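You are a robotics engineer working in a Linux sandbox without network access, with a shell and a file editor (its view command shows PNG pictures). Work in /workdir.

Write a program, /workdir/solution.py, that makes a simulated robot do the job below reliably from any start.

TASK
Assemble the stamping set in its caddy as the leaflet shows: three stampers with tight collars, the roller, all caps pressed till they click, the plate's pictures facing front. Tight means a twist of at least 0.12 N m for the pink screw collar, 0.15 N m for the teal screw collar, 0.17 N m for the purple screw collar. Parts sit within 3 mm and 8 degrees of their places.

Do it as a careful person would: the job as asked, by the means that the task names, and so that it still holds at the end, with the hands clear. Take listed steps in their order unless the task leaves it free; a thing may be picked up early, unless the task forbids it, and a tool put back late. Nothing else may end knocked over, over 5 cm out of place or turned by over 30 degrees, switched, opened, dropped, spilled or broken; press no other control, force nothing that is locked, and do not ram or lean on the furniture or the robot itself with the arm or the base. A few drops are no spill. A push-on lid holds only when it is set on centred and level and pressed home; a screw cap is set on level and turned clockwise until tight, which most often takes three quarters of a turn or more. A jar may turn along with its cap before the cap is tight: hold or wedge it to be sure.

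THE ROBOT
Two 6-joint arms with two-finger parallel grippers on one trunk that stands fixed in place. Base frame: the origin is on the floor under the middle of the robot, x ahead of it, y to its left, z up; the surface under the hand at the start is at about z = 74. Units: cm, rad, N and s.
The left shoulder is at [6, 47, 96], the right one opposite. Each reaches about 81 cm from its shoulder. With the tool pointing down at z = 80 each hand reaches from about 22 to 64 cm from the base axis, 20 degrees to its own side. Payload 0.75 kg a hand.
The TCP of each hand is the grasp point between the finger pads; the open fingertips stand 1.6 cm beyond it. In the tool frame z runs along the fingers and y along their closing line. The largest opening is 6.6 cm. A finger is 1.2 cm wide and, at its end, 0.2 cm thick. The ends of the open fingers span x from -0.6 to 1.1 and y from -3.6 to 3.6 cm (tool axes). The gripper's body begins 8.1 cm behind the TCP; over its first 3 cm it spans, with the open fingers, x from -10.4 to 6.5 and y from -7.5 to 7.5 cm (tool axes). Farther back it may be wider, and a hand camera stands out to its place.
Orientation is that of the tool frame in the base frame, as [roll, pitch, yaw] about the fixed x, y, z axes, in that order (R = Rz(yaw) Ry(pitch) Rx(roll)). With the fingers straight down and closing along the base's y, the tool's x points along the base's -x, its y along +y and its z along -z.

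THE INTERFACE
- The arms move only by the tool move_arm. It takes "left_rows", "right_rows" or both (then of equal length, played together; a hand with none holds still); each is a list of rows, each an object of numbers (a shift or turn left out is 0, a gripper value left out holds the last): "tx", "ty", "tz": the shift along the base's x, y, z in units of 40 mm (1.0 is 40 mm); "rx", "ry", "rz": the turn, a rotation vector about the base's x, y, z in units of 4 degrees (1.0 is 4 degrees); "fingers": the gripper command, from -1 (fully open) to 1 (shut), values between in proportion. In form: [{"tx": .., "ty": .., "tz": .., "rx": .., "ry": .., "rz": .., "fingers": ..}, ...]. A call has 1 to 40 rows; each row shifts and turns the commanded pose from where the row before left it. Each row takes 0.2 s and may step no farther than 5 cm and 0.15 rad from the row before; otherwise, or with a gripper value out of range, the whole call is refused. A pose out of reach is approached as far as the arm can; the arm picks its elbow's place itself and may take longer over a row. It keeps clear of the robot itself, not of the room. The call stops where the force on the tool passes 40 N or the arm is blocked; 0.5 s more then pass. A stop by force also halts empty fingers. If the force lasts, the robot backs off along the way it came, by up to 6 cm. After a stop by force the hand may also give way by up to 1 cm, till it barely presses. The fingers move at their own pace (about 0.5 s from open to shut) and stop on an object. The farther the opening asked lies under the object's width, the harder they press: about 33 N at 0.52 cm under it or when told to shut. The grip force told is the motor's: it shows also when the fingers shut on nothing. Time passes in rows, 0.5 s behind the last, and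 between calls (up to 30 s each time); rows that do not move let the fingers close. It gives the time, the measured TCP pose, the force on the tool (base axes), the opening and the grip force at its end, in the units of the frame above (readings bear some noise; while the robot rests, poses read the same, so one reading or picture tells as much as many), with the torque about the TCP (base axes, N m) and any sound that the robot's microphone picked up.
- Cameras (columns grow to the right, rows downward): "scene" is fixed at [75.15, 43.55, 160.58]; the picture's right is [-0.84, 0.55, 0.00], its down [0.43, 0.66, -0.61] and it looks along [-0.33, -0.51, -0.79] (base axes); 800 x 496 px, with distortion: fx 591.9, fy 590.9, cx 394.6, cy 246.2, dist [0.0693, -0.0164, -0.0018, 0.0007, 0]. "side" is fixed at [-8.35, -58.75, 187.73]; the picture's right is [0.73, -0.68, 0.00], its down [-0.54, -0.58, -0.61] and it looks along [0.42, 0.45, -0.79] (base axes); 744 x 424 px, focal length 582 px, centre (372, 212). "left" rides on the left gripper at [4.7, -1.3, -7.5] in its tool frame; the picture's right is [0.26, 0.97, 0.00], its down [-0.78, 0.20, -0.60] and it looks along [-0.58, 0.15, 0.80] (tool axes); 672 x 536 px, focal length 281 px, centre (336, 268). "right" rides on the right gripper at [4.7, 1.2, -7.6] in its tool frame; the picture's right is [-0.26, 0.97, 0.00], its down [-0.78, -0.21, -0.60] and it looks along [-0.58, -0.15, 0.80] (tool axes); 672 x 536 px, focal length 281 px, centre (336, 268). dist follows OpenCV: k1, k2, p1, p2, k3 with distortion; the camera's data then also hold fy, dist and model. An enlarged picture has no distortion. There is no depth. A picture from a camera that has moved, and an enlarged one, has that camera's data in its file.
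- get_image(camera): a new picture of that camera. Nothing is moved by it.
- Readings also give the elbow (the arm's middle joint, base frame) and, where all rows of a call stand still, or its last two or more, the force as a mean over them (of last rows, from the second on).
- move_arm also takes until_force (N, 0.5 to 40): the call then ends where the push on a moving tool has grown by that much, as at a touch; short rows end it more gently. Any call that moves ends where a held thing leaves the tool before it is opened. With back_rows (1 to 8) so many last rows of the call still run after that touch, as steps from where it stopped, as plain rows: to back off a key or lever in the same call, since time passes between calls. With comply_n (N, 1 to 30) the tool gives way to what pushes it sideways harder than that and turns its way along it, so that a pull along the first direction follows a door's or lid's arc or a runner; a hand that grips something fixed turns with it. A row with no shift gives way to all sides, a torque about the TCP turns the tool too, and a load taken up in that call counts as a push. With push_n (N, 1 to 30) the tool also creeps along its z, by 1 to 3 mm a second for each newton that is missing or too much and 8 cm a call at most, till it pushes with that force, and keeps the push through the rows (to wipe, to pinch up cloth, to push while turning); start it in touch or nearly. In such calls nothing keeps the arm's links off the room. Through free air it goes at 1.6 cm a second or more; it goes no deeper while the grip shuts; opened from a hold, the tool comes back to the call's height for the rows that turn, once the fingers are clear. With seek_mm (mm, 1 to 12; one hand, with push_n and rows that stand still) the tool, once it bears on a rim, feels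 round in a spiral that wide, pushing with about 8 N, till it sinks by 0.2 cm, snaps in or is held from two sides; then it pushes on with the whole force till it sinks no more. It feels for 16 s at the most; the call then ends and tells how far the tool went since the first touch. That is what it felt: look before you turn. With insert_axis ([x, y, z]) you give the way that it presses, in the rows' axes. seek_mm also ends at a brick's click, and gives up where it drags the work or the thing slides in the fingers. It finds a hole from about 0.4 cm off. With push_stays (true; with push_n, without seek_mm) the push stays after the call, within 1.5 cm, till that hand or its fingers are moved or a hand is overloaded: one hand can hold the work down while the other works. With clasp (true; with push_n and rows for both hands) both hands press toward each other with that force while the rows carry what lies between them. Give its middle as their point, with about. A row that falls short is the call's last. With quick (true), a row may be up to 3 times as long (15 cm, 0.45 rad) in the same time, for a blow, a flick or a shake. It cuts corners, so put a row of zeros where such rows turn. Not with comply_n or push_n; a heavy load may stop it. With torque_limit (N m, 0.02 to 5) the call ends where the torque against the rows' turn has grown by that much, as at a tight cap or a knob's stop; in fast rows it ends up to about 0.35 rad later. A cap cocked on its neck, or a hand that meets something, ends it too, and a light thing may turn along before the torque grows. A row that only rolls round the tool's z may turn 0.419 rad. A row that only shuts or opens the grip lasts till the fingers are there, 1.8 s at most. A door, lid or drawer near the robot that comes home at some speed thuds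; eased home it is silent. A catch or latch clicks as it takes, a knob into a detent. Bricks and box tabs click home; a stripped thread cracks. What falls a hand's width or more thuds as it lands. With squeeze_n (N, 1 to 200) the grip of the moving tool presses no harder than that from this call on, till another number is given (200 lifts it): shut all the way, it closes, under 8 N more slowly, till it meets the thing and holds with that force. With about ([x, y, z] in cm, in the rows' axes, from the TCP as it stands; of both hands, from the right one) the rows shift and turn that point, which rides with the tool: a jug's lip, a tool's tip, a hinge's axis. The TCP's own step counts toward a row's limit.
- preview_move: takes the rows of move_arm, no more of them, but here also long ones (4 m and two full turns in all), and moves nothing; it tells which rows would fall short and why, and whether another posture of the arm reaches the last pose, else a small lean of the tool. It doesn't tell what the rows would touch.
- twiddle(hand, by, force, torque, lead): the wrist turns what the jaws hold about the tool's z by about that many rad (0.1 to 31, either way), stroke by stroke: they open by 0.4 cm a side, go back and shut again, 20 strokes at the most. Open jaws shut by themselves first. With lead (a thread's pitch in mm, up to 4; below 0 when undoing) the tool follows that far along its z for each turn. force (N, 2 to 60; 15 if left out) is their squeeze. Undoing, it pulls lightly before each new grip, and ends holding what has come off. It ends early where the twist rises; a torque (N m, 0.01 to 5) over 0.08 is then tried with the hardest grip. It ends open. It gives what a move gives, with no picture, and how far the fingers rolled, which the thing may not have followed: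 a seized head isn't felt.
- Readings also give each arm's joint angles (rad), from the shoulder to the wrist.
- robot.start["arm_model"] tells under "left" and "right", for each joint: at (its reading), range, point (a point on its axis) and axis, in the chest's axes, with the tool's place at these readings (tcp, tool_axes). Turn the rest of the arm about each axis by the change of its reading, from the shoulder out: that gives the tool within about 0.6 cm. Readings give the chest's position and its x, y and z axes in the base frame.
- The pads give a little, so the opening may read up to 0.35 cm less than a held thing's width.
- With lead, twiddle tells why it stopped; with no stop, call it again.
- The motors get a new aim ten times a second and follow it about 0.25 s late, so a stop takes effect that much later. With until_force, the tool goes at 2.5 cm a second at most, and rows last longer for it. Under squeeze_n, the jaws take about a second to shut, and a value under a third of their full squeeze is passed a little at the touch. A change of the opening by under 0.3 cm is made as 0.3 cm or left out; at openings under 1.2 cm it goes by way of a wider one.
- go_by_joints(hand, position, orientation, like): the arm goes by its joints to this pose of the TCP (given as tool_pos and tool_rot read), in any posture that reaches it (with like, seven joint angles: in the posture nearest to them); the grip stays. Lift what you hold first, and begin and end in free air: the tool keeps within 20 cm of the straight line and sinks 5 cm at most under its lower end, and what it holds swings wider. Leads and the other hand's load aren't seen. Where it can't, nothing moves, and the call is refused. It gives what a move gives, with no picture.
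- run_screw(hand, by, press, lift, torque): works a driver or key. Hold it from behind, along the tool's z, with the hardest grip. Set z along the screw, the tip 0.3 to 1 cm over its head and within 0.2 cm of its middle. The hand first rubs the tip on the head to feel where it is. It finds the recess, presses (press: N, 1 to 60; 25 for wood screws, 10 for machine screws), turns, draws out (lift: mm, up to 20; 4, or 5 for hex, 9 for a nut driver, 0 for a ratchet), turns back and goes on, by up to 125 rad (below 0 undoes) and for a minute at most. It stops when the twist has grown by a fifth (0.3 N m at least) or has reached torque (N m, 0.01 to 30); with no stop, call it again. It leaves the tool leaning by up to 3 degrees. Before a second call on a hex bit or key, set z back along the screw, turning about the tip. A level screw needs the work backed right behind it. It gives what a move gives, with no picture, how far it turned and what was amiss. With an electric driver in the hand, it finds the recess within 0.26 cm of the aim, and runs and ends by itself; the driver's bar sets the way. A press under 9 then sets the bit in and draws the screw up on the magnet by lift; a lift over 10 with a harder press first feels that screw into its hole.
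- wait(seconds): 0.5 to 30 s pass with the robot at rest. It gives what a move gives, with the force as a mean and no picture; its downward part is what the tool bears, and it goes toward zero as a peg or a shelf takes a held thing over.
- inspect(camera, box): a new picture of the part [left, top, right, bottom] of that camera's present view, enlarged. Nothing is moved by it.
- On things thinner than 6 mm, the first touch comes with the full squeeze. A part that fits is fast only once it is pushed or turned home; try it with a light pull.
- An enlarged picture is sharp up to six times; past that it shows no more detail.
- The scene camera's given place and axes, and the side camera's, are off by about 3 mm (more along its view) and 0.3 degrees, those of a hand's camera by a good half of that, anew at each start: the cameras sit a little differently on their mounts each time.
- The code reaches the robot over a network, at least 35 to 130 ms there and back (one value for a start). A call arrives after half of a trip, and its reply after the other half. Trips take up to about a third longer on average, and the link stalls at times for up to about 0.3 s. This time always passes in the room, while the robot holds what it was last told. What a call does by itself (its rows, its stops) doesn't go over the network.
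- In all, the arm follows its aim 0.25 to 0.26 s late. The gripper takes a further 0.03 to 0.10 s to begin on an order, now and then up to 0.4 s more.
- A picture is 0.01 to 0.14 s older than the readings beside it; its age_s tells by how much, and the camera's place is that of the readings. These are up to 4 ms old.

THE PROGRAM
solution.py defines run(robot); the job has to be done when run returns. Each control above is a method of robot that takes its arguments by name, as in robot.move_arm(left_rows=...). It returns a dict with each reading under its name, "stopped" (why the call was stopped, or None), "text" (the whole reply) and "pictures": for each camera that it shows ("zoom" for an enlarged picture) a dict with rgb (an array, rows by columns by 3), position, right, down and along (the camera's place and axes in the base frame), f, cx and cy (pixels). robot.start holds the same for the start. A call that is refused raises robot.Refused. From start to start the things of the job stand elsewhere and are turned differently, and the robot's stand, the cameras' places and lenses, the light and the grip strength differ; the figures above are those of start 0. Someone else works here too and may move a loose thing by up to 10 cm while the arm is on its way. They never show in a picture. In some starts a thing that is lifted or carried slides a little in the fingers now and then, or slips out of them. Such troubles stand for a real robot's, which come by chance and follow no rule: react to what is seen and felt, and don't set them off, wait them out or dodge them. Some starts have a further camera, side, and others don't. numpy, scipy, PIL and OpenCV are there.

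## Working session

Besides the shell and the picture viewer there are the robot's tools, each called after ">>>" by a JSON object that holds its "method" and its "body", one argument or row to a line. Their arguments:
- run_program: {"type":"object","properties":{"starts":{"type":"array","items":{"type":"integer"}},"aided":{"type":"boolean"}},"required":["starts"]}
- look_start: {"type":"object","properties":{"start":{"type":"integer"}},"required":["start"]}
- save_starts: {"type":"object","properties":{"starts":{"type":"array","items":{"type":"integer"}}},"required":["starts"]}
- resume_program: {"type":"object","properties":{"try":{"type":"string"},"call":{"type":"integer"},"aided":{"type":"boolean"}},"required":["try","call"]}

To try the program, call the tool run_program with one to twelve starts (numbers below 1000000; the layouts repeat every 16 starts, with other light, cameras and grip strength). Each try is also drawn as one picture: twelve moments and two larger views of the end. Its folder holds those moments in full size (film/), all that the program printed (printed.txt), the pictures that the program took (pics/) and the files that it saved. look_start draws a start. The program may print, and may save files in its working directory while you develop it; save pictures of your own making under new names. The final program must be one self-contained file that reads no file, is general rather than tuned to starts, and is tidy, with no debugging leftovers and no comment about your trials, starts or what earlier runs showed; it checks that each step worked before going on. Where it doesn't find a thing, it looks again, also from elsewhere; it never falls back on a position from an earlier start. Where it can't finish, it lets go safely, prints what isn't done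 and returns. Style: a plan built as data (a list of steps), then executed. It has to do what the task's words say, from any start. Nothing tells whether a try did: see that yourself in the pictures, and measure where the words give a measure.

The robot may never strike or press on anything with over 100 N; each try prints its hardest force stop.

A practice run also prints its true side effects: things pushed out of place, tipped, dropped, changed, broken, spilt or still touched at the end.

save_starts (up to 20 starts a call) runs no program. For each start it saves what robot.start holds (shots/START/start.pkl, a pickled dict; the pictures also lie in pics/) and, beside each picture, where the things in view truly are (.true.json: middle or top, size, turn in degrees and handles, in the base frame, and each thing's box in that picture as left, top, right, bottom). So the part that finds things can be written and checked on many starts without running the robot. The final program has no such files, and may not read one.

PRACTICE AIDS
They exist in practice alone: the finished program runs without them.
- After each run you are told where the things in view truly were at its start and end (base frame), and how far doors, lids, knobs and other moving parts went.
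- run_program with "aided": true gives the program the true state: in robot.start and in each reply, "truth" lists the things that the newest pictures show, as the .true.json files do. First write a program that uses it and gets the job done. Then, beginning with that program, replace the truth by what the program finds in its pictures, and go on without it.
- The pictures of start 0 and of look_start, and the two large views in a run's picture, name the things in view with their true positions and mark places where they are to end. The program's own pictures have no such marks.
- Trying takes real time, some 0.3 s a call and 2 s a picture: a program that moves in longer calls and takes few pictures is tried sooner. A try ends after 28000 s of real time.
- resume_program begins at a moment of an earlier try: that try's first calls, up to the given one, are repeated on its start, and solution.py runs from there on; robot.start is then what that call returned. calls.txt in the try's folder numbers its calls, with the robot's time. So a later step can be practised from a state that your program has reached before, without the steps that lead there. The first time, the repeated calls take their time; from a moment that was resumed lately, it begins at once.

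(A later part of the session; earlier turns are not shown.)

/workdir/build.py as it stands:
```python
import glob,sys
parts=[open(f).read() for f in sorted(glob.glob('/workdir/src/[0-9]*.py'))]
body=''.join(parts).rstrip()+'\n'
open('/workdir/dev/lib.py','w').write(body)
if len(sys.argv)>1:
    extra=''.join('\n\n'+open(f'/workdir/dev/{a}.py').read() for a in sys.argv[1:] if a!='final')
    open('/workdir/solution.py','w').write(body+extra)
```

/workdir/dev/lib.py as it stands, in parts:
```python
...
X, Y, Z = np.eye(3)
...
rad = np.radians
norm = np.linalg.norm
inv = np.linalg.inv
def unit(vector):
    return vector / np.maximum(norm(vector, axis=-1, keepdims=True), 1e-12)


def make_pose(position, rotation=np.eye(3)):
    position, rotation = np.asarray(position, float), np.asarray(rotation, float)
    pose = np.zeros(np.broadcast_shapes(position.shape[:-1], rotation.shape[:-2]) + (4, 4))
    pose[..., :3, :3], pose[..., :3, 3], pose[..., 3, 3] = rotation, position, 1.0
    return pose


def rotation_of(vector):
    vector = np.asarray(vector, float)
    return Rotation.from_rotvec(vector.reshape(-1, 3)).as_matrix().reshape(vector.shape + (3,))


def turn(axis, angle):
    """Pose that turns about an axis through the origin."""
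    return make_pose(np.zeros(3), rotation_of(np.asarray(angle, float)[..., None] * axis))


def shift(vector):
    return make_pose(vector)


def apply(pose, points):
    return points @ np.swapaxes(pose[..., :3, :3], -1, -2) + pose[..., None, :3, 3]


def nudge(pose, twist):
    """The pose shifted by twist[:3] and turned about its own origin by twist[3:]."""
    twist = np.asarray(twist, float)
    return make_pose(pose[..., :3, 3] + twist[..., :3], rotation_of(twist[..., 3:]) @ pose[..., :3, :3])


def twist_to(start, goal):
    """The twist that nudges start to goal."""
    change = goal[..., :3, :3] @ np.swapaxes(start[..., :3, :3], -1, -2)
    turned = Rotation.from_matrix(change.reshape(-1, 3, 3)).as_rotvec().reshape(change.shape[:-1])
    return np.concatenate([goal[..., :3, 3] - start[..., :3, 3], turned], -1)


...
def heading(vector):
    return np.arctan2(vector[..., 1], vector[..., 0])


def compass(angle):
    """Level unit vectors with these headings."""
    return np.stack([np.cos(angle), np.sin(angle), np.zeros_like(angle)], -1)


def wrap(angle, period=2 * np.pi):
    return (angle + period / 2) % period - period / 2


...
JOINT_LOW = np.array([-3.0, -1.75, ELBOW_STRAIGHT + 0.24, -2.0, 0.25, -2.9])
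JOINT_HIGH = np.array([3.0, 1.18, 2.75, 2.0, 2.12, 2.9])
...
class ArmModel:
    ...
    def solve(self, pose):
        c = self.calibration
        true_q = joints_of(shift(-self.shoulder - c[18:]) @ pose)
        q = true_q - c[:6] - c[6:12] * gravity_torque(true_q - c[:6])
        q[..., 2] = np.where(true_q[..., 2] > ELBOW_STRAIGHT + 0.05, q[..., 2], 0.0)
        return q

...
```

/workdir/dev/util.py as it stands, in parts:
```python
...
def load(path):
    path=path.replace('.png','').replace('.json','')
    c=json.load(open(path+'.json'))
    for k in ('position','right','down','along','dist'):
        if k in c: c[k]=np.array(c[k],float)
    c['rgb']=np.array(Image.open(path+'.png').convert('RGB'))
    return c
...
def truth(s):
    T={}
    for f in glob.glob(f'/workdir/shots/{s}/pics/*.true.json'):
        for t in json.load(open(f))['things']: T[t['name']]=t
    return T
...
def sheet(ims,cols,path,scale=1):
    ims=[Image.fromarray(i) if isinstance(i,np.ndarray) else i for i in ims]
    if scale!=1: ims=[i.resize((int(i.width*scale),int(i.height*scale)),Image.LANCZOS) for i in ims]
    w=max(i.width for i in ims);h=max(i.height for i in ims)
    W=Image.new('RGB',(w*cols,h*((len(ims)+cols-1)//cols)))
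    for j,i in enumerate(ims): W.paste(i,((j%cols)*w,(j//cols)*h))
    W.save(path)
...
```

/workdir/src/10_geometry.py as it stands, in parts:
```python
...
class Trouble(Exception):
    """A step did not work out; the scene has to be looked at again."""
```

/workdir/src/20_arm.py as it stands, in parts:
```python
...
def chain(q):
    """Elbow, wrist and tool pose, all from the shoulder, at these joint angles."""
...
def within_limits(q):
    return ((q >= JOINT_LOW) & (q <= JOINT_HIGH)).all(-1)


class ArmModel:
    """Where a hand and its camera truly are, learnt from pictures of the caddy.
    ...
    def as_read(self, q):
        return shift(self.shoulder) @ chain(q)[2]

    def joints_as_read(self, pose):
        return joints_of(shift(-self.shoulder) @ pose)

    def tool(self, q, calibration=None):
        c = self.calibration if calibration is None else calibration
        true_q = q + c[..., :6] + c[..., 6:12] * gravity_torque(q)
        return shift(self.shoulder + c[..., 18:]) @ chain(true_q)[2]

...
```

```bash
cd /workdir/src; cat > 30_view.py <<'E'
# ---------------------------------------------------------------- pictures

HUES = {'pink': (341, 24), 'teal': (183, 22), 'purple': (268, 20), 'yellow': (46, 12)}


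def ramp(value, low, high):
    return np.clip((value - low) / (high - low), 0, 1)


def camera_of(picture):
    return make_pose(picture['position'], np.array([picture[k] for k in ('right', 'down', 'along')]).T)


def upright_pose(pose):
    """The pose with its axes made exactly square."""
    return make_pose(pose[:3, 3], Rotation.from_matrix(pose[:3, :3]).as_matrix())


class View:
    """A picture, the pose of its camera and the pixels that show nothing of use."""

    def __init__(self, picture, pose):
        self.rgb, self.pose = picture['rgb'], pose
        self.focal = np.array([picture['f'], picture.get('fy', picture['f'])])
        self.centre = np.array([picture['cx'], picture['cy']]) - 0.5
        if 'dist' in picture:
            matrix = np.array([[self.focal[0], 0, self.centre[0]], [0, self.focal[1], self.centre[1]], [0, 0, 1]])
            self.rgb = cv2.undistort(self.rgb, matrix, np.asarray(picture['dist'], float))
        self.smooth = cv2.GaussianBlur(self.rgb.astype(np.float32), (0, 0), 0.8)
        self.clear = np.ones(self.rgb.shape[:2], np.uint8)
        self.maps = {}

    @property
    def eye(self):
        return self.pose[:3, 3]

    def local(self, points):
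        return (points - self.eye) @ self.pose[:3, :3]

    def project(self, points):
        local = self.local(points)
        return local[..., :2] / np.maximum(local[..., 2:], 0.3) * self.focal + self.centre

    def scale(self, point):
        """Pixels per cm at this point."""
        return self.focal[0] / max(self.local(point)[2], 1.0)

    def on_level(self, pixels, height):
        rays = np.concatenate([(pixels - self.centre) / self.focal, np.ones_like(pixels[..., :1])], -1)
        rays = rays @ self.pose[:3, :3].T
        return self.eye + rays * (height - self.eye[2]) / np.minimum(rays[..., 2:], -1e-3)

    @staticmethod
    def sample(image, pixels):
        flat = np.clip(pixels, -1e4, 1e4).astype(np.float32).reshape(-1, pixels.shape[-2], 2)
        values = cv2.remap(image, flat, None, cv2.INTER_LINEAR)
        return values.reshape(pixels.shape[:-1] + image.shape[2:])

    def hide(self, points, margin, mask=None):
        """Blanks the convex body with these corners, and margin pixels round it."""
        local = self.local(points)
        ahead, behind = local[local[:, 2] >= 0.5], local[local[:, 2] < 0.5]
        if not len(ahead):
            return
        share = (ahead[:, None, 2:] - 0.5) / (ahead[:, None, 2:] - behind[None, :, 2:])
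        local = np.r_[ahead, (ahead[:, None] + share * (behind[None] - ahead[:, None])).reshape(-1, 3)]
        hull = cv2.convexHull(np.round(local[:, :2] / local[:, 2:] * self.focal + self.centre).astype(np.int32))
        mask = self.clear if mask is None else mask
        cv2.fillConvexPoly(mask, hull, 0)
        cv2.polylines(mask, [hull], True, 0, max(1, int(2 * margin)))

    def feature(self, name):
        """Map of a feature: 'light', 'warmth', or how much a pixel looks like a part's colour."""
        if name not in self.maps:
            self.maps[name] = self.compute(name).astype(np.float32)
        return self.maps[name]

    def compute(self, name):
        if name == 'hsv':
            return cv2.cvtColor(self.smooth / 255, cv2.COLOR_RGB2HSV)
        if name == 'light':
            return np.log(self.smooth.mean(2) + 15)
        if name == 'warmth':
            return np.log((self.smooth[..., 0] + 15) / (self.smooth[..., 2] + 15))
        hue, saturation, value = np.moveaxis(self.feature('hsv'), 2, 0)
        middle, width = HUES[name]
        fitting = ramp(np.abs(wrap(hue - middle, 360)), 1.4 * width, 0.8 * width)
        pale, full = (0.44, 0.58) if name == 'yellow' else (0.14, 0.3)
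        return fitting * ramp(saturation, pale, full) * ramp(saturation * value, 0.02, 0.05)


@dataclass
class Edges:
    """Points on a model's edges, the outward normals in the picture and what to look for there."""
    points: np.ndarray
    normals: np.ndarray
    style: np.ndarray
    colour: str = ''


OUTLINE, CREASE, DARKER, WARMER = range(4)


def edge_strength(view, edges, pixels):
    """How much each place along each normal (at half-pixel steps) looks like the edge sought."""
    def fall(values, gap):
        padded = np.pad(values, [(0, 0), (gap, gap)] + [(0, 0)] * (values.ndim - 2), 'edge')
        return padded[:, :-2 * gap], padded[:, 2 * gap:]

    if not edges.colour:
        darker = np.subtract(*fall(view.sample(view.feature('light'), pixels), 2))
        warmer = -np.subtract(*fall(view.sample(view.feature('warmth'), pixels), 2))
        return np.where(edges.style[:, None] == DARKER, darker, warmer)
    inner, outer = fall(view.sample(view.smooth, pixels), 2)
    contrast = norm(inner - outer, axis=-1) / (0.5 * norm(inner + outer, axis=-1) + 50)
    inside, outside = fall(view.sample(view.feature(edges.colour), pixels), 5)
    return contrast * np.where(edges.style[:, None] == OUTLINE, inside * (1 - 0.85 * outside),
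                               np.maximum(inside, outside))


def find_edges(view, edges, reach, clear):
    """Distances (pixels) along the normals to the picture's edges, and which were found and in view."""
    steps = np.arange(-np.ceil(reach) - 2.5, np.ceil(reach) + 2.6, 0.5)
    middles = view.project(edges.points)
    pixels = middles[:, None] + steps[:, None] * edges.normals[:, None]
    usable = view.sample(clear, pixels) > 0
    strength = edge_strength(view, edges, pixels)
    peaks = (strength >= np.roll(strength, 1, 1)) & (strength >= np.roll(strength, -1, 1))
    peaks &= (np.abs(steps) <= reach) & np.roll(usable, 3, 1) & np.roll(usable, -3, 1)
    best = np.clip(np.argmax(strength * peaks * np.exp(-0.7 * (steps / reach) ** 2), 1), 1, len(steps) - 2)
    rows = np.arange(len(best))
    before, peak, after = (strength[rows, best + k] for k in (-1, 0, 1))
    offsets = steps[best] + 0.25 * np.clip((before - after) / np.minimum(before - 2 * peak + after, -1e-6), -1, 1)
    middle = len(steps) // 2
    in_view = usable[:, middle - 3] & usable[:, middle + 3] & (view.local(edges.points)[:, 2] > 2)
    return offsets, in_view & peaks[rows, best] & (peak > 0.025), in_view


@dataclass
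class Fit:
    pose: np.ndarray
    information: np.ndarray
    support: float
    count: int


def fit_edges(views, model, pose, freedom, reaches, pivot=None, masks=None):
    """Fits a pose to the edges in the views.

    model(view, pose) gives the edges; freedom is the 6 x n matrix whose columns are the
    twists about the pivot, one standard deviation long, by which the pose may be off.
    """
    pivot = pose[:3, 3] if pivot is None else pivot
    start, amounts = shift(-pivot) @ pose, np.zeros(freedom.shape[1])
    masks = masks or [view.clear for view in views]
    information, support, count = np.zeros((6, 6)), 0.0, 0
    for reach in reaches:
        slopes, offsets, count = [np.zeros((0, 6))], [np.zeros(0)], 0
        for view, clear in zip(views, masks):
            edges = model(view, pose)
            if not len(edges.points):
                continue
            offset, found, in_view = find_edges(view, edges, reach, clear)
            local, normals = view.local(edges.points[found]), edges.normals[found] * view.focal
            along = np.c_[normals, -(normals * local[:, :2]).sum(1) / local[:, 2]] / local[:, 2:]
            along = along @ view.pose[:3, :3].T
            slopes.append(np.c_[along, np.cross(edges.points[found] - pivot - freedom[:3] @ amounts, along)])
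            offsets.append(offset[found])
            count += in_view.sum()
        slopes, offsets = np.concatenate(slopes), np.concatenate(offsets)
        design, change, width = slopes @ freedom, np.zeros_like(amounts), max(0.3 * reach, 0.6)
        weights = np.ones(len(offsets))
        for spread in (2 * width, width, width, width):
            weights = 1 / (1 + ((offsets - design @ change) / spread) ** 2) ** 2 / (2 * width) ** 2
            normal = design.T @ (design * weights[:, None]) + np.eye(len(amounts))
            change = np.linalg.solve(normal, design.T @ (weights * offsets) - amounts)
        amounts = amounts + change
        twist = freedom @ amounts
        pose = make_pose(pivot + twist[:3], rotation_of(twist[3:])) @ start
        information = slopes.T @ (slopes * weights[:, None])
        support = (np.abs(offsets - design @ change) < 0.6 * reach).sum() / max(count, 1)
    return Fit(pose, information, support, count)


def best_placing(view, feature, points, signs, place, spread, tries=1500, rounds=5):
    """Searches by sampling for the placing at which a pattern of signs best matches a feature map.

    place(amounts) gives the poses of the pattern's points for rows of amounts.
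    """
    random = np.random.default_rng(0)
    image = np.dstack([cv2.GaussianBlur(feature, (0, 0), 1.5), view.clear.astype(np.float32)])
    middle, scatter, best, score = np.zeros(len(spread)), np.diag(spread), None, -1.0
    for _ in range(rounds):
        amounts = middle + random.standard_normal((tries, len(spread))) @ scatter.T
        amounts[0] = middle if best is None else best
        values, seen = np.moveaxis(view.sample(image, view.project(apply(place(amounts), points))), -1, 0)
        total = seen.sum(1, keepdims=True) + 1e-6
        values = values - (values * seen).sum(1, keepdims=True) / total
        pattern = signs - (signs * seen).sum(1, keepdims=True) / total
        scores = (values * pattern * seen).sum(1) / np.sqrt(
            (values ** 2 * seen).sum(1) * (pattern ** 2 * seen).sum(1) + 1.0)
        scores *= np.minimum(total[:, 0] / (0.35 * len(points)), 1)
        elite = amounts[np.argsort(-scores)[:25]]
        best, score = elite[0], scores.max()
        middle = elite[:5].mean(0)
        scatter = np.linalg.cholesky(np.cov(elite.T) + np.diag((0.02 * spread) ** 2))
    return best, score


E
cat > 35_caddy.py <<'E'
# ---------------------------------------------------------------- the caddy and its board
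# The caddy's frame lies in the middle of its top, x away from the robot.

CADDY_HALF, CADDY_HEIGHT, CHAMFER = np.array([5.3, 13.15]), 2.4, 0.2
BOARD_MIDDLE, BOARD_HALF, BOARD_HEIGHT = np.array([-5.0, 0.0]), np.array([14.9, 31.35]), 0.8
SOCKETS = {'pink': (-1.9, 10.23), 'teal': (-1.9, 3.865), 'purple': (-1.9, -3.295), 'yellow': (-1.9, -10.26)}
SOCKET_SIZES = {'pink': 1.10, 'teal': 1.50, 'purple': 1.90, 'yellow': 0.895}
SLOT_MIDDLE, SLOT_HALF = np.array([3.68, 0.51]), np.array([0.14, 3.03])
TABLE_HEIGHT = 74.0


def side_points(middle, normal, distance, half_length, count):
    """Points along a straight side, each with that side's normal."""
    places = np.linspace(-half_length, half_length, count)[:, None] * np.cross(Z, normal)
    return np.c_[np.r_[middle, 0] + normal * distance + places, np.tile(normal, (count, 1))]


def rectangle_points(middle, half, corner, spacing):
    sides = []
    for axis, sign in itertools.product((0, 1), (-1, 1)):
        length = half[1 - axis] - corner
        if length > 0:
            sides.append(side_points(middle, sign * np.eye(3)[axis], half[axis], length, int(2 * length / spacing) + 2))
    return np.concatenate(sides)


def caddy_rim():
    """Points on the edges of the caddy's top, and the walls' outward normals."""
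    holes = [rectangle_points(SLOT_MIDDLE, SLOT_HALF, 0.3, 0.7)]
    for colour, middle in SOCKETS.items():
        size = SOCKET_SIZES[colour]
        sides, half, count = (14, 0.0, 1) if colour == 'yellow' else (6, 0.42 * size, 4)
        holes += [side_points(middle, normal, size, half, count)
                  for normal in compass(np.arange(sides) * 2 * np.pi / sides)]
    rim = np.r_[rectangle_points((0, 0), CADDY_HALF, 1.4, 0.6), np.concatenate(holes) * [1, 1, 1, -1, -1, -1]]
    return rim[:, :3], rim[:, 3:]


CADDY_RIM = caddy_rim()
BOARD_RIM = np.split(rectangle_points(BOARD_MIDDLE, BOARD_HALF, 1.4, 1.2), 2, 1)


def picture_normals(view, points, tangents, outward):
    """Unit normals in the picture of the edges through the points, on their outward side."""
    pixels = view.project(points)
    along = unit(view.project(points + 0.01 * tangents) - pixels)
    normals = along[:, ::-1] * [-1, 1]
    return normals * np.sign(((view.project(points + 0.01 * outward) - pixels) * normals).sum(1))[:, None]


def caddy_edges(view, pose):
    """The edges of the caddy and of the board under it."""
    eye = apply(inv(pose), view.eye[None])[0]
    points, walls = CADDY_RIM
    chamfer_seen = ((walls + Z) * (eye - points)).sum(1, keepdims=True) > 0
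    top = points - CHAMFER * np.where(chamfer_seen, Z, walls)
    points, sides = BOARD_RIM
    side_seen = (sides * (eye - points)).sum(1, keepdims=True) > 0
    board = points - Z * (CADDY_HEIGHT + BOARD_HEIGHT * side_seen)
    points, outward = apply(pose, np.r_[top, board]), np.r_[walls, sides] @ pose[:3, :3].T
    style = np.r_[np.full(len(top), DARKER), np.full(len(board), WARMER)]
    return Edges(points, picture_normals(view, points, np.cross(Z, outward), outward), style)


def caddy_pattern():
    """Points on the bright caddy (+1) and on the dark board and in the sockets (-1)."""
    top, board = rectangle_points((0, 0), CADDY_HALF, 1.0, 1.0), -CADDY_HEIGHT * Z
    bright = [top[:, :3] - top[:, 3:] * inset for inset in (0.5, 1.2)]
    dark = [top[:, :3] + top[:, 3:] * offset + board for offset in (2.2, 3.6)]
    ring = compass(np.arange(8) * np.pi / 4)
    for colour, middle in SOCKETS.items():
        bright.append(np.r_[middle, 0] + ring * (SOCKET_SIZES[colour] + 0.8))
        dark.append(np.r_[middle, 0] + ring * SOCKET_SIZES[colour] * 0.55)
    bright, dark = np.concatenate(bright), np.concatenate(dark)
    return np.r_[bright, dark], np.r_[np.ones(len(bright)), -np.ones(len(dark))]


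CADDY_PATTERN = caddy_pattern()


def caddy_look(view):
    """High on the cream caddy, low on the grey board and on coloured things."""
    warmth = view.feature('warmth')
    return view.feature('light') + 2 * np.minimum(warmth, 0.15) - 2 * np.maximum(view.feature('hsv')[..., 1] - 0.25, 0)


def find_caddy(view):
    """The caddy's pose from a view of the whole table, or None."""
    height = TABLE_HEIGHT + BOARD_HEIGHT + CADDY_HEIGHT
    look, found = caddy_look(view), []
    for x, y in itertools.product((36, 46, 56), (-22, -10, 2, 14)):
        def place(amounts):
            return shift(np.array([x, y, height]) + amounts * [1, 1, 0]) @ turn(Z, amounts[:, 2])
        amounts, score = best_placing(view, look, *CADDY_PATTERN, place, np.array([4, 4, 0.15]), 500, 4)
        found.append((score, place(amounts[None])[0]))
    score, pose = max(found, key=lambda item: item[0])
    fit = fit_edges([view], caddy_edges, pose, np.diag([1, 1, 0, 0, 0, 0.05]), (6, 4, 3, 2, 2))
    return fit.pose if score > 0.55 and fit.support > 0.35 else None


def register(view, caddy, covariance, mask=None):
    """Corrects the view's pose by the caddy's edges; gives the fit, or None if it is in doubt."""
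    freedom = np.linalg.cholesky(covariance)
    doubt = view.focal[0] * np.sqrt(np.trace(covariance[3:, 3:])) + view.scale(caddy[:3, 3]) * np.sqrt(
        np.trace(covariance[:3, :3]))
    eye, camera = shift(view.eye), view.pose
    if doubt > 20:
        def place(amounts):
            return nudge(eye, amounts @ freedom.T) @ inv(eye) @ caddy
        amounts, score = best_placing(view, caddy_look(view), *CADDY_PATTERN, place, np.full(6, 1.2))
        if score < 0.6:
            return None
        view.pose = caddy @ inv(place(amounts[None])[0]) @ camera
    reaches = [r for r in (14, 10, 7, 5) if r < 1.5 * doubt] + [4, 3, 2, 2]
    fit = fit_edges([view], caddy_edges, caddy, freedom, reaches, view.eye, None if mask is None else [mask])
    view.pose = caddy @ inv(fit.pose) @ view.pose
    surprise = norm(np.linalg.solve(freedom, twist_to(camera, view.pose)))
    if fit.count < 25 or fit.support < 0.4 or surprise > 7:
        view.pose = camera
        return None
    return fit


E
cd ..; python build.py; cd dev; cat > dv.py <<'E'
from lib import *
import pickle,time,glob,json
from util import load,truth,sheet
np.set_printoptions(precision=2,suppress=True,linewidth=200)
def dots(im,uv,col=(0,255,0),r=1.):
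    for u in np.clip(uv,-1e3,1e4): cv2.circle(im,(int(u[0]*16),int(u[1]*16)),int(16*r),col,-1,cv2.LINE_AA,4)
    return im
def shot(s,cam='scene'):
    p=pickle.load(open(f'/workdir/shots/{s}/start.pkl','rb'))['pictures'][cam]
    return View(p,upright_pose(camera_of(p)))
E
cat > t1.py <<'E'
from dv import *
for s in range(16):
  for cam in ('scene','side'):
    v=shot(s,cam); t=time.time(); c=find_caddy(v)
    if c is None: print(s,cam,None); continue
    f=register(v,c,np.diag([.4,.4,.4,.006,.006,.006])**2)
    print(s,cam,c[:3,3],'%.2f'%np.degrees(heading(c[:3,0])),f and ('%.2f'%f.support,f.count),'%.1f s'%(time.time()-t))
E
python t1.py
```

```text
0 scene [54.02 -1.32 77.2 ] 0.42 ('0.94', np.int64(354)) 0.6 s
0 side None
1 scene [48.84 -2.89 77.2 ] -0.07 ('0.93', np.int64(366)) 0.6 s
1 side [48.47 -1.92 77.2 ] -0.01 ('0.92', np.int64(366)) 0.5 s
2 scene [47.72 -6.18 77.2 ] -0.40 ('0.87', np.int64(366)) 0.6 s
2 side [48.47 -6.67 77.2 ] -0.08 ('0.95', np.int64(366)) 0.6 s
3 scene [53.66 -7.59 77.2 ] 0.17 ('0.96', np.int64(366)) 0.8 s
3 side [53.8 -7.2 77.2] 0.04 ('0.87', np.int64(366)) 0.7 s
4 scene [53.95 -2.49 77.2 ] 0.13 ('0.94', np.int64(366)) 0.7 s
4 side [53.01 -2.34 77.2 ] -0.18 ('0.95', np.int64(366)) 0.7 s
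5 scene [43.24 -1.09 77.2 ] 0.05 ('0.97', np.int64(364)) 0.7 s
5 side [43.78 -2.02 77.2 ] 0.09 ('0.82', np.int64(366)) 0.7 s
6 scene [52.81 -2.12 77.2 ] -0.34 ('0.96', np.int64(366)) 0.8 s
6 side None
7 scene [ 48.38 -12.02  77.2 ] -0.08 ('0.90', np.int64(366)) 0.7 s
7 side [ 48.26 -12.36  77.2 ] 0.13 ('0.93', np.int64(366)) 0.6 s
8 scene [48.75 -7.14 77.2 ] -0.08 ('0.83', np.int64(366)) 0.7 s
8 side [48.7  -7.36 77.2 ] -0.06 ('0.88', np.int64(366)) 0.6 s
9 scene [48.22 -6.45 77.2 ] -0.06 ('0.92', np.int64(366)) 0.8 s
9 side [48.49 -6.85 77.2 ] 0.22 ('0.93', np.int64(366)) 0.7 s
10 scene [43.15 -1.94 77.2 ] -0.01 ('0.94', np.int64(366)) 0.7 s
10 side [43.41 -1.95 77.2 ] 0.19 ('0.89', np.int64(366)) 0.7 s
11 scene [54.04 -1.69 77.2 ] 0.26 ('0.97', np.int64(366)) 0.7 s
11 side [53.18 -1.6  77.2 ] -0.15 ('0.86', np.int64(366)) 0.7 s
12 scene [53.19 -2.33 77.2 ] -0.10 ('0.95', np.int64(366)) 0.7 s
12 side [53.63 -2.09 77.2 ] -0.13 ('0.89', np.int64(366)) 0.6 s
13 scene [48.42 -7.62 77.2 ] 0.15 ('0.97', np.int64(360)) 0.8 s
13 side None
14 scene [48.43 -6.98 77.2 ] -0.16 ('0.92', np.int64(366)) 0.7 s
14 side None
15 scene [48.   -7.55 77.2 ] 0.21 ('0.94', np.int64(366)) 0.7 s
15 side [48.13 -6.29 77.2 ] -0.04 ('0.94', np.int64(366)) 0.6 s
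```

```bash
cd /workdir/dev; cat an5.py; python - <<'E'
import pickle
g=pickle.load(open('../runs/008_start1/grip.pkl','rb'))
print(type(g), len(g))
for k in (g if isinstance(g,dict) else range(len(g))):
    v=g[k]; print(k,type(v),[type(x) for x in v] if isinstance(v,(tuple,list)) else '')
E
ls ../runs/008_start1/pics | tr '\n' ' '
```

```text
from util import *
import collections
S=collections.defaultdict(list)
for s in range(16):
    T=truth(s)
    for cam in ('scene','side'):
        c=load(f'../shots/{s}/pics/000_{cam}'); h,w=c['rgb'].shape[:2]
        vis={t['name'] for t in json.load(open(f'../shots/{s}/pics/000_{cam}.true.json'))['things'] if 'box' in t}
        o=np.array(T['winter picture plate']['centre'])-[37.4,-11.5,77.8]
        P={n:np.array(t['centre']) for n,t in T.items() if n in vis}
        P['board']=o+[44,-8,74.8]; P['board2']=o+[62,-8,74.8]; P['caddy']=o+[55.5,6,77.2]; P['wood']=o+[67,-12,74];P['wood2']=o+[45,-38,74]
        for n,p in P.items():
            if 'collar' in n: p=p+[0,0,-.2]+(c['position']-p)*[1,1,0]/np.linalg.norm((c['position']-p)[:2])*(T[n]['size'][0]/2)
            u,v=proj(c,p)[0].astype(int)
            if 2<u<w-3 and 2<v<h-3: S[n].append(np.median(c['rgb'][v-1:v+2,u-1:u+2].reshape(-1,3),0))
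for n,v in S.items():
    v=np.array(v,np.float32); hsv=cv2.cvtColor(v[None]/255,cv2.COLOR_RGB2HSV)[0]
    print('%-24s'%n,len(v),'rgb',np.median(v,0),'H',np.percentile(hsv[:,0],[10,50,90]).round(),'S',np.percentile(hsv[:,1],[10,50,90]).round(2),'V',np.percentile(hsv[:,2],[10,50,90]).round(2))
ims=[]
for s in range(16):
    T=truth(s);o=np.array(T['winter picture plate']['centre'])-[37.4,-11.5,77.8]
    a=(30+o[0],92+o[0],-45+o[1],35+o[1],5); ims.append(ortho(load(f'../shots/{s}/pics/000_scene'),74.3,*a))
sheet(ims,4,'../tmp/a.png')
<class 'dict'> 11
y <class 'tuple'> [<class 'numpy.ndarray'>, <class 'numpy.ndarray'>, <class 'float'>, <class 'dict'>]
x <class 'tuple'> [<class 'numpy.ndarray'>, <class 'numpy.ndarray'>, <class 'float'>, <class 'dict'>]
xs <class 'tuple'> [<class 'numpy.ndarray'>, <class 'numpy.ndarray'>, <class 'float'>, <class 'dict'>]
('right', -1) <class 'tuple'> [<class 'numpy.ndarray'>, <class 'numpy.ndarray'>, <class 'float'>, <class 'dict'>]
('right', -0.3) <class 'tuple'> [<class 'numpy.ndarray'>, <class 'numpy.ndarray'>, <class 'float'>, <class 'dict'>]
('right', 0.4) <class 'tuple'> [<class 'numpy.ndarray'>, <class 'numpy.ndarray'>, <class 'float'>, <class 'dict'>]
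('right', 1) <class 'tuple'> [<class 'numpy.ndarray'>, <class 'numpy.ndarray'>, <class 'float'>, <class 'dict'>]
('left', -1) <class 'tuple'> [<class 'numpy.ndarray'>, <class 'numpy.ndarray'>, <class 'float'>, <class 'dict'>]
('left', -0.3) <class 'tuple'> [<class 'numpy.ndarray'>, <class 'numpy.ndarray'>, <class 'float'>, <class 'dict'>]
('left', 0.4) <class 'tuple'> [<class 'numpy.ndarray'>, <class 'numpy.ndarray'>, <class 'float'>, <class 'dict'>]
('left', 1) <class 'tuple'> [<class 'numpy.ndarray'>, <class 'numpy.ndarray'>, <class 'float'>, <class 'dict'>]
000_left.json 000_left.png 000_right.json 000_right.png 000_scene.json 000_scene.png 000_side.json 000_side.png 003_zoom.json 003_zoom.png 006_zoom.json 006_zoom.png 008_zoom.json 008_zoom.png 011_right.json 011_right.png 014_right.json 014_right.png 016_right.json 016_right.png 018_right.json 018_right.png 022_left.json 022_left.png 024_left.json 024_left.png 026_left.json 026_left.png 028_left.json 028_left.png 
```

```bash
cd /workdir/dev; cat > t2.py <<'E'
from dv import *
g=pickle.load(open('../runs/008_start1/grip.pkl','rb'))
# (z, x0, x1, yin, yout)
FS=[(1.45,-0.1,1.05,0.0,0.25),(-5.5,-2.2,3.1,0.55,2.6),(-8.1,-2.2,3.1,0.55,2.6)]
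def finger(w,sg): return np.array([[x,sg*(w/2+y),z] for z,x0,x1,a,b in FS for x in (x0,x1) for y in (a,b)])
ims=[]
for k in [('right',-1),('right',0.4),('right',1),('left',-1),('left',-0.3),('left',1)]:
    p,R,w,pic=g[k]; T=make_pose(p,R); v=View(pic,inv(T)@upright_pose(camera_of(pic)))
    im=np.clip(255*(pic['rgb']/255.)**.55,0,255).astype(np.uint8)
    for sg in(-1,1):
        v.clear[:]=1; v.hide(finger(w,sg),0)
        cs,_=cv2.findContours(1-v.clear,cv2.RETR_EXTERNAL,cv2.CHAIN_APPROX_SIMPLE); cv2.drawContours(im,cs,-1,(0,255,0),1)
    ims.append(im[100:]); print(k,w,v.eye)
sheet(ims,2,'../tmp/a.png')
E
python t2.py
```

```text
('right', -1) 6.58 [ 4.67  1.21 -7.57]
('right', 0.4) 1.99 [ 4.66  1.23 -7.55]
('right', 1) 0.0 [ 4.68  1.24 -7.56]
('left', -1) 6.61 [ 4.8  -1.36 -7.52]
('left', -0.3) 4.31 [ 4.81 -1.33 -7.49]
('left', 1) 0.0 [ 4.82 -1.36 -7.5 ]
```

View /workdir/tmp/a.png

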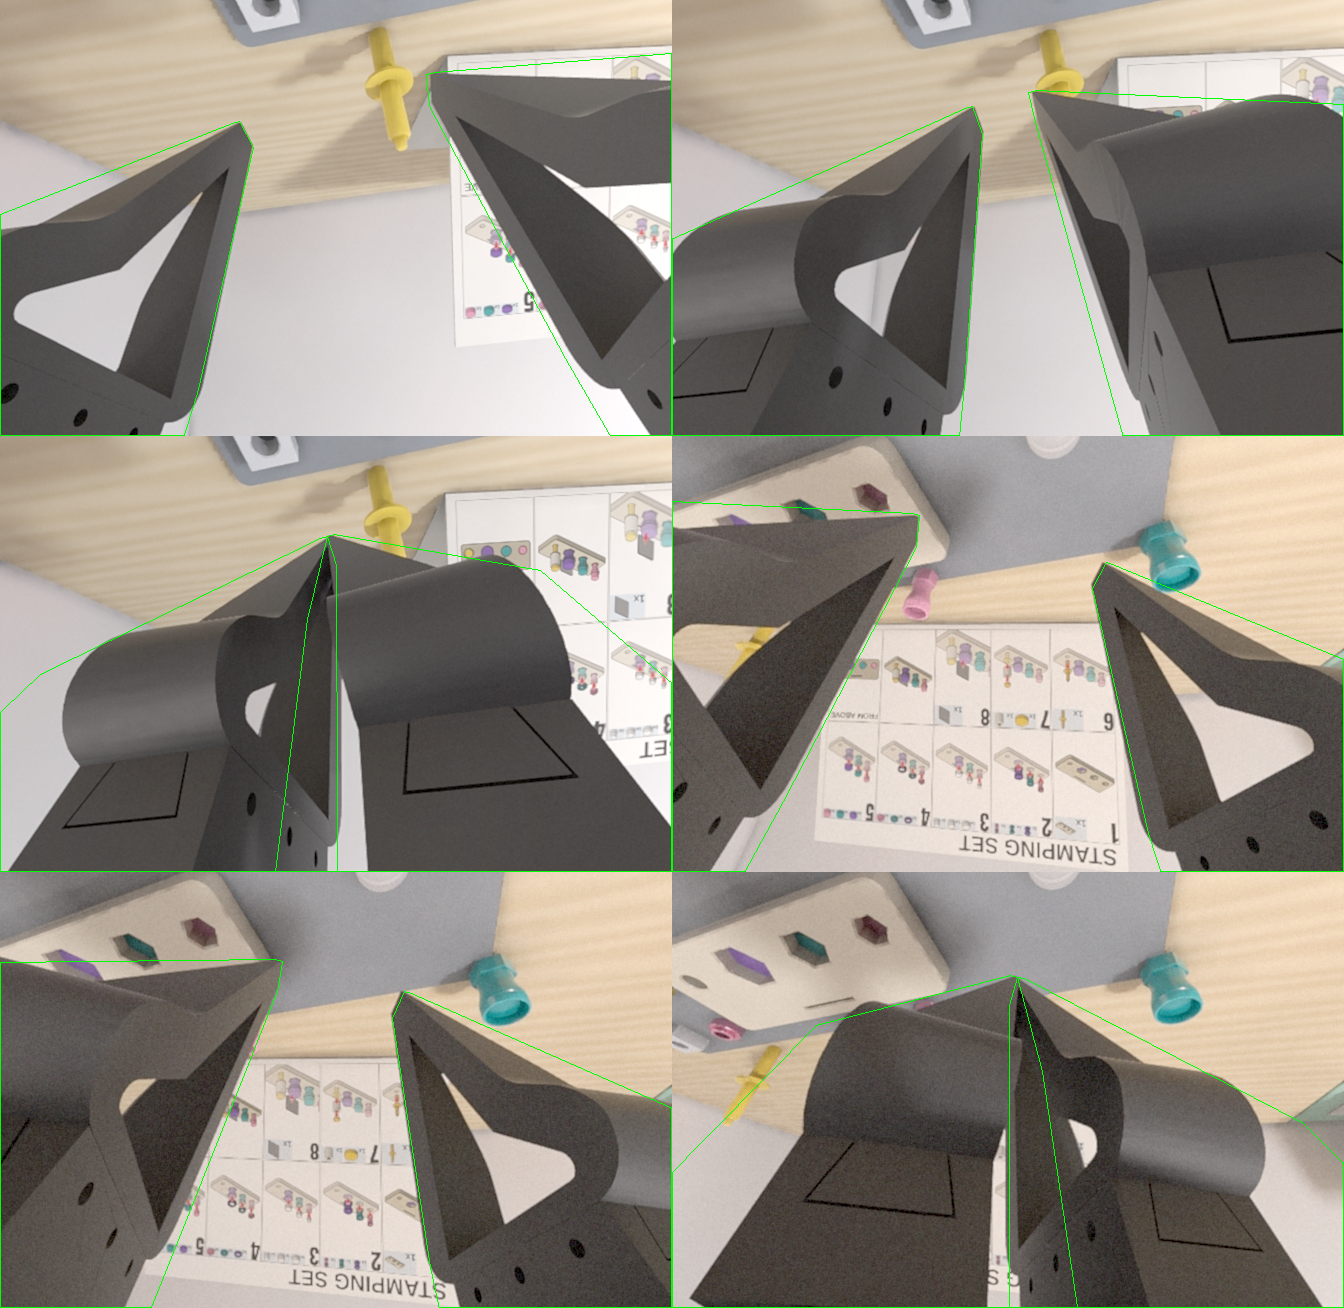

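```bash
cd /workdir/src; cat > 40_parts.py <<'E'
# ---------------------------------------------------------------- the parts
# A part's frame lies in the middle of its underside, z along its axis.

RING_POINTS = 48


def ring(radius, height, count=RING_POINTS, phase=0.0):
    return radius * compass(phase + np.arange(count) * 2 * np.pi / count) + height * Z


def frustum(low, low_radius, high, high_radius=None):
    return np.r_[ring(low_radius, low), ring(low_radius if high_radius is None else high_radius, high)]


@dataclass
class Grip:
    """Where the pads may close on a part: the height on its axis, the width there, a dislike."""
    height: float
    width: float
    cost: float = 0.0


@dataclass
class Shape:
    """A stack of convex pieces, from the bottom up, with the rims that show inside its outline."""
    kind: str
    colour: str
    pieces: list
    rims: list
    grips: list
    symmetry: float = 0.0

    def __post_init__(self):
        self.points = np.concatenate(self.pieces)
        self.height = self.points[:, 2].max()
        self.radius = norm(self.points[:, :2], axis=1).max()
        self.middle = Z * self.height / 2
        self.spans = np.array([(p[:, 2].min(), p[:, 2].max(), norm(p[:, :2], axis=1).max()) for p in self.pieces])


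def barrel_shape(colour, radius, apothem):
    corner, waist = apothem / np.cos(np.pi / 6), radius - 0.3
    pieces = [np.r_[ring(corner, 0, 6, np.pi / 6), ring(corner, 1.6, 6, np.pi / 6)], frustum(1.6, waist, 2.8),
              frustum(2.8, waist, 4.0, radius), frustum(4.0, radius, 5.2)]
    return Shape('barrel', colour, pieces, [(5.2, radius - 0.25, 1)],
                 [Grip(4.3, 2 * radius), Grip(0.9, 2 * corner, 4.0)], np.pi / 3)


def jelly_shape(radius):
    body = radius - 0.18
    pieces = [frustum(0, radius, 0.85), frustum(0.85, body, 2.1), frustum(2.1, body, 2.35, 0.65 * body),
              frustum(2.35, 0.65 * body, 2.5, 0.2 * body)]
    return Shape('jelly', 'pale', pieces, [], [Grip(1.85, 2 * body), Grip(2.15, 2 * body, 0.6)])


def collar_shape(colour, radius):
    pieces = [frustum(0, radius, 1.05), frustum(1.05, radius - 0.48, 1.6)]
    return Shape('collar', colour, pieces, [(1.6, radius - 0.75, 1)],
                 [Grip(0.85, 2 * radius), Grip(1.0, 2 * radius, 0.3), Grip(1.15, 2 * radius, 0.8)])


def cap_shape(colour, radius, height):
    return Shape('cap', colour, [frustum(0, radius, height)], [],
                 [Grip(h, 2 * radius, 2 * (h - 0.9)) for h in (0.9, 1.1, 1.3)])


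def plate_shape():
    corners = [ring(0.4, 0, 16)[:, [2, 0, 1]] + [x, y, z]
               for x, y, z in itertools.product((-0.1, 0.1), (-2.6, 2.6), (0.4, 5.6))]
    return Shape('plate', 'blue', [np.concatenate(corners)], [], [], 2 * np.pi)


def all_shapes():
    shapes = {}
    for colour, radius, apothem in (('pink', 1.29, 1.07), ('teal', 1.68, 1.47), ('purple', 2.07, 1.87)):
        shapes[colour + ' barrel'] = barrel_shape(colour, radius, apothem)
        shapes[colour + ' jelly'] = jelly_shape(radius - 0.31)
        shapes[colour + ' collar'] = collar_shape(colour, radius + 0.295)
        shapes[colour + ' cap'] = cap_shape(colour, radius + 0.14, 1.95)
    shapes['handle'] = Shape(
        'handle', 'yellow', [frustum(0, 0.87, 5.0), frustum(5.0, 1.87, 5.35), frustum(5.35, 0.8, 10.35),
                             frustum(10.35, 0.4, 11.6)], [],
        [Grip(7.0, 1.6), Grip(8.5, 1.6, 0.5), Grip(3.0, 1.74, 1.0)])
    shapes['roll'] = Shape('roll', 'pale', [frustum(0, 1.77, 4.8)], [(4.8, 0.87, 1), (0, 0.87, -1)],
                           [Grip(2.6, 3.54), Grip(3.6, 3.54, 0.4)])
    shapes['end cap'] = cap_shape('yellow', 1.43, 1.2)
    shapes['plate'] = plate_shape()
    return shapes


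SHAPES = all_shapes()


def outlines(view, shape, pose):
    """Each piece's outline in the picture: its corners in space and in pixels."""
    result = []
    for piece in shape.pieces:
        points = apply(pose, piece)
        pixels = view.project(points)
        order = cv2.convexHull(pixels.astype(np.float32), returnPoints=False)[:, 0]
        result.append((points[order], pixels[order]))
    return result


def depth_inside(corners, pixels):
    """How far the pixels lie inside a convex outline."""
    inward = unit(np.roll(corners, -1, 0) - corners)[:, ::-1] * [-1, 1]
    return (pixels @ inward.T - (corners * inward).sum(1)).min(1)


def part_edges(shape, spacing=3.0):
    """The edge model of a part: its outline and the rims that face the camera."""
    def model(view, pose):
        hulls = outlines(view, shape, pose)
        eye_height = apply(inv(pose), view.eye[None])[0, 2]
        step = max(spacing, view.scale(pose[:3, 3]) * 0.1)
        points, normals, style = [], [], []
        for index, (corners, pixels) in enumerate(hulls):
            sides = np.roll(pixels, -1, 0) - pixels
            run = np.r_[0, np.cumsum(norm(sides, axis=1))]
            places = np.arange(step / 2, run[-1], step)
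            side = np.searchsorted(run, places) - 1
            share = ((places - run[side]) / (run[side + 1] - run[side]))[:, None]
            along = corners[side] * (1 - share) + np.roll(corners, -1, 0)[side] * share
            outward = unit(sides[side])[:, ::-1] * [1, -1]
            beside = view.project(along) + outward
            free = np.ones(len(side), bool)
            for other, (_, outline) in enumerate(hulls):
                if other != index:
                    free &= depth_inside(outline, beside) < -0.3
            points.append(along[free])
            normals.append(outward[free])
            style.append(np.full(free.sum(), OUTLINE))
        for height, radius, facing in shape.rims:
            if (eye_height - height) * facing > 0.3 * norm(view.eye - pose[:3, 3]):
                rim = apply(pose, ring(radius, height, 32))
                outward = rim - apply(pose, height * Z[None])
                points.append(rim)
                normals.append(picture_normals(view, rim, np.cross(pose[:3, 2], outward), outward))
                style.append(np.full(len(rim), CREASE))
        return Edges(np.concatenate(points), np.concatenate(normals), np.concatenate(style), shape.colour)
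    return model


E
cat > 50_hand.py <<'E'
# ---------------------------------------------------------------- a hand

FULL_OPENING = 6.6
PAD = np.array([0.3, 0.0, 0.9])
# Sections of a finger in the tool frame: z, x from and to, inner and outer face beyond half the opening.
FINGER = ((1.5, -0.3, 1.05, 0.0, 0.25), (-5.5, -2.2, 3.1, 0.5, 2.7), (-8.1, -2.2, 3.1, 0.5, 2.7))
JOINT_STIFFNESS = np.array([60.0, 260.0, 220.0, 25.0, 130.0, 10.0])
ROW_KEYS = ('tx', 'ty', 'tz', 'rx', 'ry', 'rz')


def finger_corners(opening, side):
    return np.array([(x, side * (opening / 2 + y), z) for z, *sizes in FINGER for x in sizes[:2] for y in sizes[2:]])


class Link:
    """The robot and its latest readings."""

    def __init__(self, robot):
        self.robot, self.reading = robot, robot.start

    def call(self, control, **arguments):
        try:
            reply = getattr(self.robot, control)(**arguments)
        except self.robot.Refused as refusal:
            raise Trouble(f'{control} was refused: {refusal}') from refusal
        if 'left_tool_pos' in reply:
            self.reading = reply
        return reply

    def picture(self, camera, box=None):
        if box is None:
            return self.call('get_image', camera=camera)['pictures'][camera]
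        return self.call('inspect', camera=camera, box=[int(round(v)) for v in box])['pictures']['zoom']


class Hand:
    """Moves one arm. Poses are true ones: the arm model stands between them and the readings."""

    def __init__(self, link, name):
        self.link, self.name = link, name
        start = link.reading
        shoulder = np.add(start['arm_model'][name]['point'][1], start['chest position'])
        picture = start['pictures'][name] if name in start['pictures'] else link.picture(name)
        self.model = ArmModel(shoulder, inv(self.read_pose) @ upright_pose(camera_of(picture)))
        self.aim = self.q
        self.lag = np.array([0.0, 0.005, 0.008, 0.0, 0.0, 0.0])
        self.fix = np.eye(4)
        self.load = None

    def reading(self, key):
        return np.array(self.link.reading[f'{self.name}_{key}'], float)

    @property
    def read_pose(self):
        return make_pose(self.reading('tool_pos'), Rotation.from_euler('xyz', self.reading('tool_rot')).as_matrix())

    @property
    def q(self):
        return self.model.joints_as_read(self.read_pose)

    @property
    def pose(self):
        return self.fix @ self.model.tool(self.q)

    @property
    def opening(self):
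        return float(self.reading('width'))

    def solve(self, pose):
        return self.model.solve(inv(self.fix) @ pose)

    def rows(self, path, speed, spin):
        """Aims that follow a path of joint angles in even steps."""
        corners = np.array([self.aim, *path])
        fine = np.concatenate([np.linspace(a, b, int(np.abs(b - a).max() / 0.01) + 2)[1:]
                               for a, b in zip(corners, corners[1:])])
        fine = np.r_[corners[:1], fine]
        steps = twist_to(chain(fine[:-1])[2], chain(fine[1:])[2])
        effort = np.max([norm(steps[:, :3], axis=1) / speed, norm(steps[:, 3:], axis=1) / spin,
                         np.abs(np.diff(fine, axis=0)).max(1) / 0.2], 0)
        run = np.r_[0, np.cumsum(effort + 1e-9)]
        places = np.linspace(0, run[-1], int(np.ceil(run[-1])) + 1)[1:]
        return list(np.array([np.interp(places, run, angles) for angles in fine.T]).T)

    def play(self, aims, opening=None, **options):
        """Sends one row for each aim, and gives the last reply."""
        for first in range(0, len(aims), 40):
            batch = np.array([self.aim, *aims[first:first + 40]])
            steps = twist_to(chain(batch[:-1])[2], chain(batch[1:])[2]) / np.r_[[4.0] * 3, [rad(4.0)] * 3]
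            rows = [dict(zip(ROW_KEYS, map(float, step))) for step in steps]
            if opening is not None:
                rows[0]['fingers'] = float(np.clip(1 - 2 * opening / FULL_OPENING, -1, 1))
            reply = self.link.call('move_arm', **{self.name + '_rows': rows}, **options)
            self.aim = batch[-1]
            if reply['stopped']:
                self.aim = self.q - self.lag
                break
        return reply

    def follow(self, path, speed=3.5, spin=0.13, **options):
        aims = self.rows(path, speed, spin)
        return self.play(aims + aims[-1:], **options)

    def line(self, start, goal):
        """Joint angles along the straight way between two poses, less the arm's lag."""
        twist = twist_to(start, goal)
        count = int(max(norm(twist[:3]) / 1.0, norm(twist[3:]) / 0.08)) + 1
        angles = self.solve(nudge(start, np.linspace(0, 1, count + 1)[1:, None] * twist))
        return list(np.clip(angles, JOINT_LOW - 0.06, JOINT_HIGH + 0.06) - self.lag)

    def glide(self, goal, speed=1.5, **options):
        return self.follow(self.line(self.pose, goal), speed, **options)

    def set_fingers(self, opening, **options):
        return self.play([self.aim] * 2, opening, **options)

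    def anchor(self):
        """Makes the robot's commanded pose the one that this program takes it to be."""
        pose = self.model.as_read(self.aim)
        self.link.call('go_by_joints', hand=self.name, position=pose[:3, 3].tolist(),
                       orientation=Rotation.from_matrix(pose[:3, :3]).as_euler('xyz').tolist(),
                       like=self.reading('joint angles').tolist())

    def land(self, goal, point=PAD, tolerance=0.06, tries=4):
        """Comes down on a pose till the point of the tool is there; gives what is left of the error.

        The joints stick, so each try backs off and comes from the same side.
        """
        for attempt in range(tries):
            target = self.solve(goal)
            above = self.solve(shift(2.5 * Z) @ goal) if within_limits(self.solve(shift(2.5 * Z) @ goal)) else target
            above = above - [0.008, 0.012 + 0.04 * (above is target), 0.0, 0.012, 0.0, 0.012]
            aims = self.rows([above - self.lag], 2.5, 0.1) + [above - self.lag]
            self.play(aims + list(np.linspace(above, target, 5)[[1, 2, 3, 4, 4]] - self.lag))
            error = (apply(self.pose, point[None]) - apply(goal, point[None]))[0]
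            self.lag = self.lag + (self.q - target) * (1.0 if attempt == 0 else 0.7)
            if norm(error[:2]) < tolerance and abs(error[2]) < 2 * tolerance:
                break
        return error


E
cd ..; python build.py; cd dev; python -c "from lib import *; print({k:(s.height,round(s.radius,2)) for k,s in SHAPES.items()})"; df -h /workdir | tail -1; du -sh /workdir/runs; python - <<'E'
import sys; sys.path.insert(0,'/workdir/dev')
from util import *
for k,t in truth(1).items(): print(k,t['centre'],t['yaw'],t['tilt'])
E
```

```text
{'pink barrel': (np.float64(5.2), np.float64(1.29)), 'pink jelly': (np.float64(2.5), np.float64(0.98)), 'pink collar': (np.float64(1.6), np.float64(1.59)), 'pink cap': (np.float64(1.95), np.float64(1.43)), 'teal barrel': (np.float64(5.2), np.float64(1.7)), 'teal jelly': (np.float64(2.5), np.float64(1.37)), 'teal collar': (np.float64(1.6), np.float64(1.98)), 'teal cap': (np.float64(1.95), np.float64(1.82)), 'purple barrel': (np.float64(5.2), np.float64(2.16)), 'purple jelly': (np.float64(2.5), np.float64(1.76)), 'purple collar': (np.float64(1.6), np.float64(2.37)), 'purple cap': (np.float64(1.95), np.float64(2.21)), 'handle': (np.float64(11.6), np.float64(1.87)), 'roll': (np.float64(4.8), np.float64(1.77)), 'end cap': (np.float64(1.2), np.float64(1.43)), 'plate': (np.float64(6.0), np.float64(3.0))}
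/dev/vda        252G  1.8G   80G   3% /
289M	/workdir/runs
pink stamper barrel [57.1, 6.2, 77.4] 66.0 0
small jelly head [42.3, 31.3, 74.9] -90.0 99
teal stamper barrel [57.4, 29.4, 77.4] -80.0 0
medium jelly head [34.9, 28.2, 76.0] 126.0 0
purple stamper barrel [32.3, 16.6, 77.4] -25.0 0
large jelly head [45.7, 22.1, 76.0] -113.0 0
roller handle [60.4, -21.8, 79.8] 87.0 0
refill roll [46.9, -31.3, 77.2] -90.0 0
winter picture plate [32.4, -11.5, 77.8] -90.0 2
pink screw collar [54.0, -21.0, 75.6] -90.0 0
pink dust cap [32.3, -29.5, 75.8] -90.0 0
teal screw collar [39.5, -29.5, 75.6] -90.0 0
teal dust cap [31.1, -0.9, 75.8] -142.0 0
purple screw collar [39.5, -21.2, 75.6] -90.0 0
purple dust cap [31.9, 8.2, 75.8] 38.0 0
yellow end cap [46.7, -21.2, 75.4] -90.0 0
```

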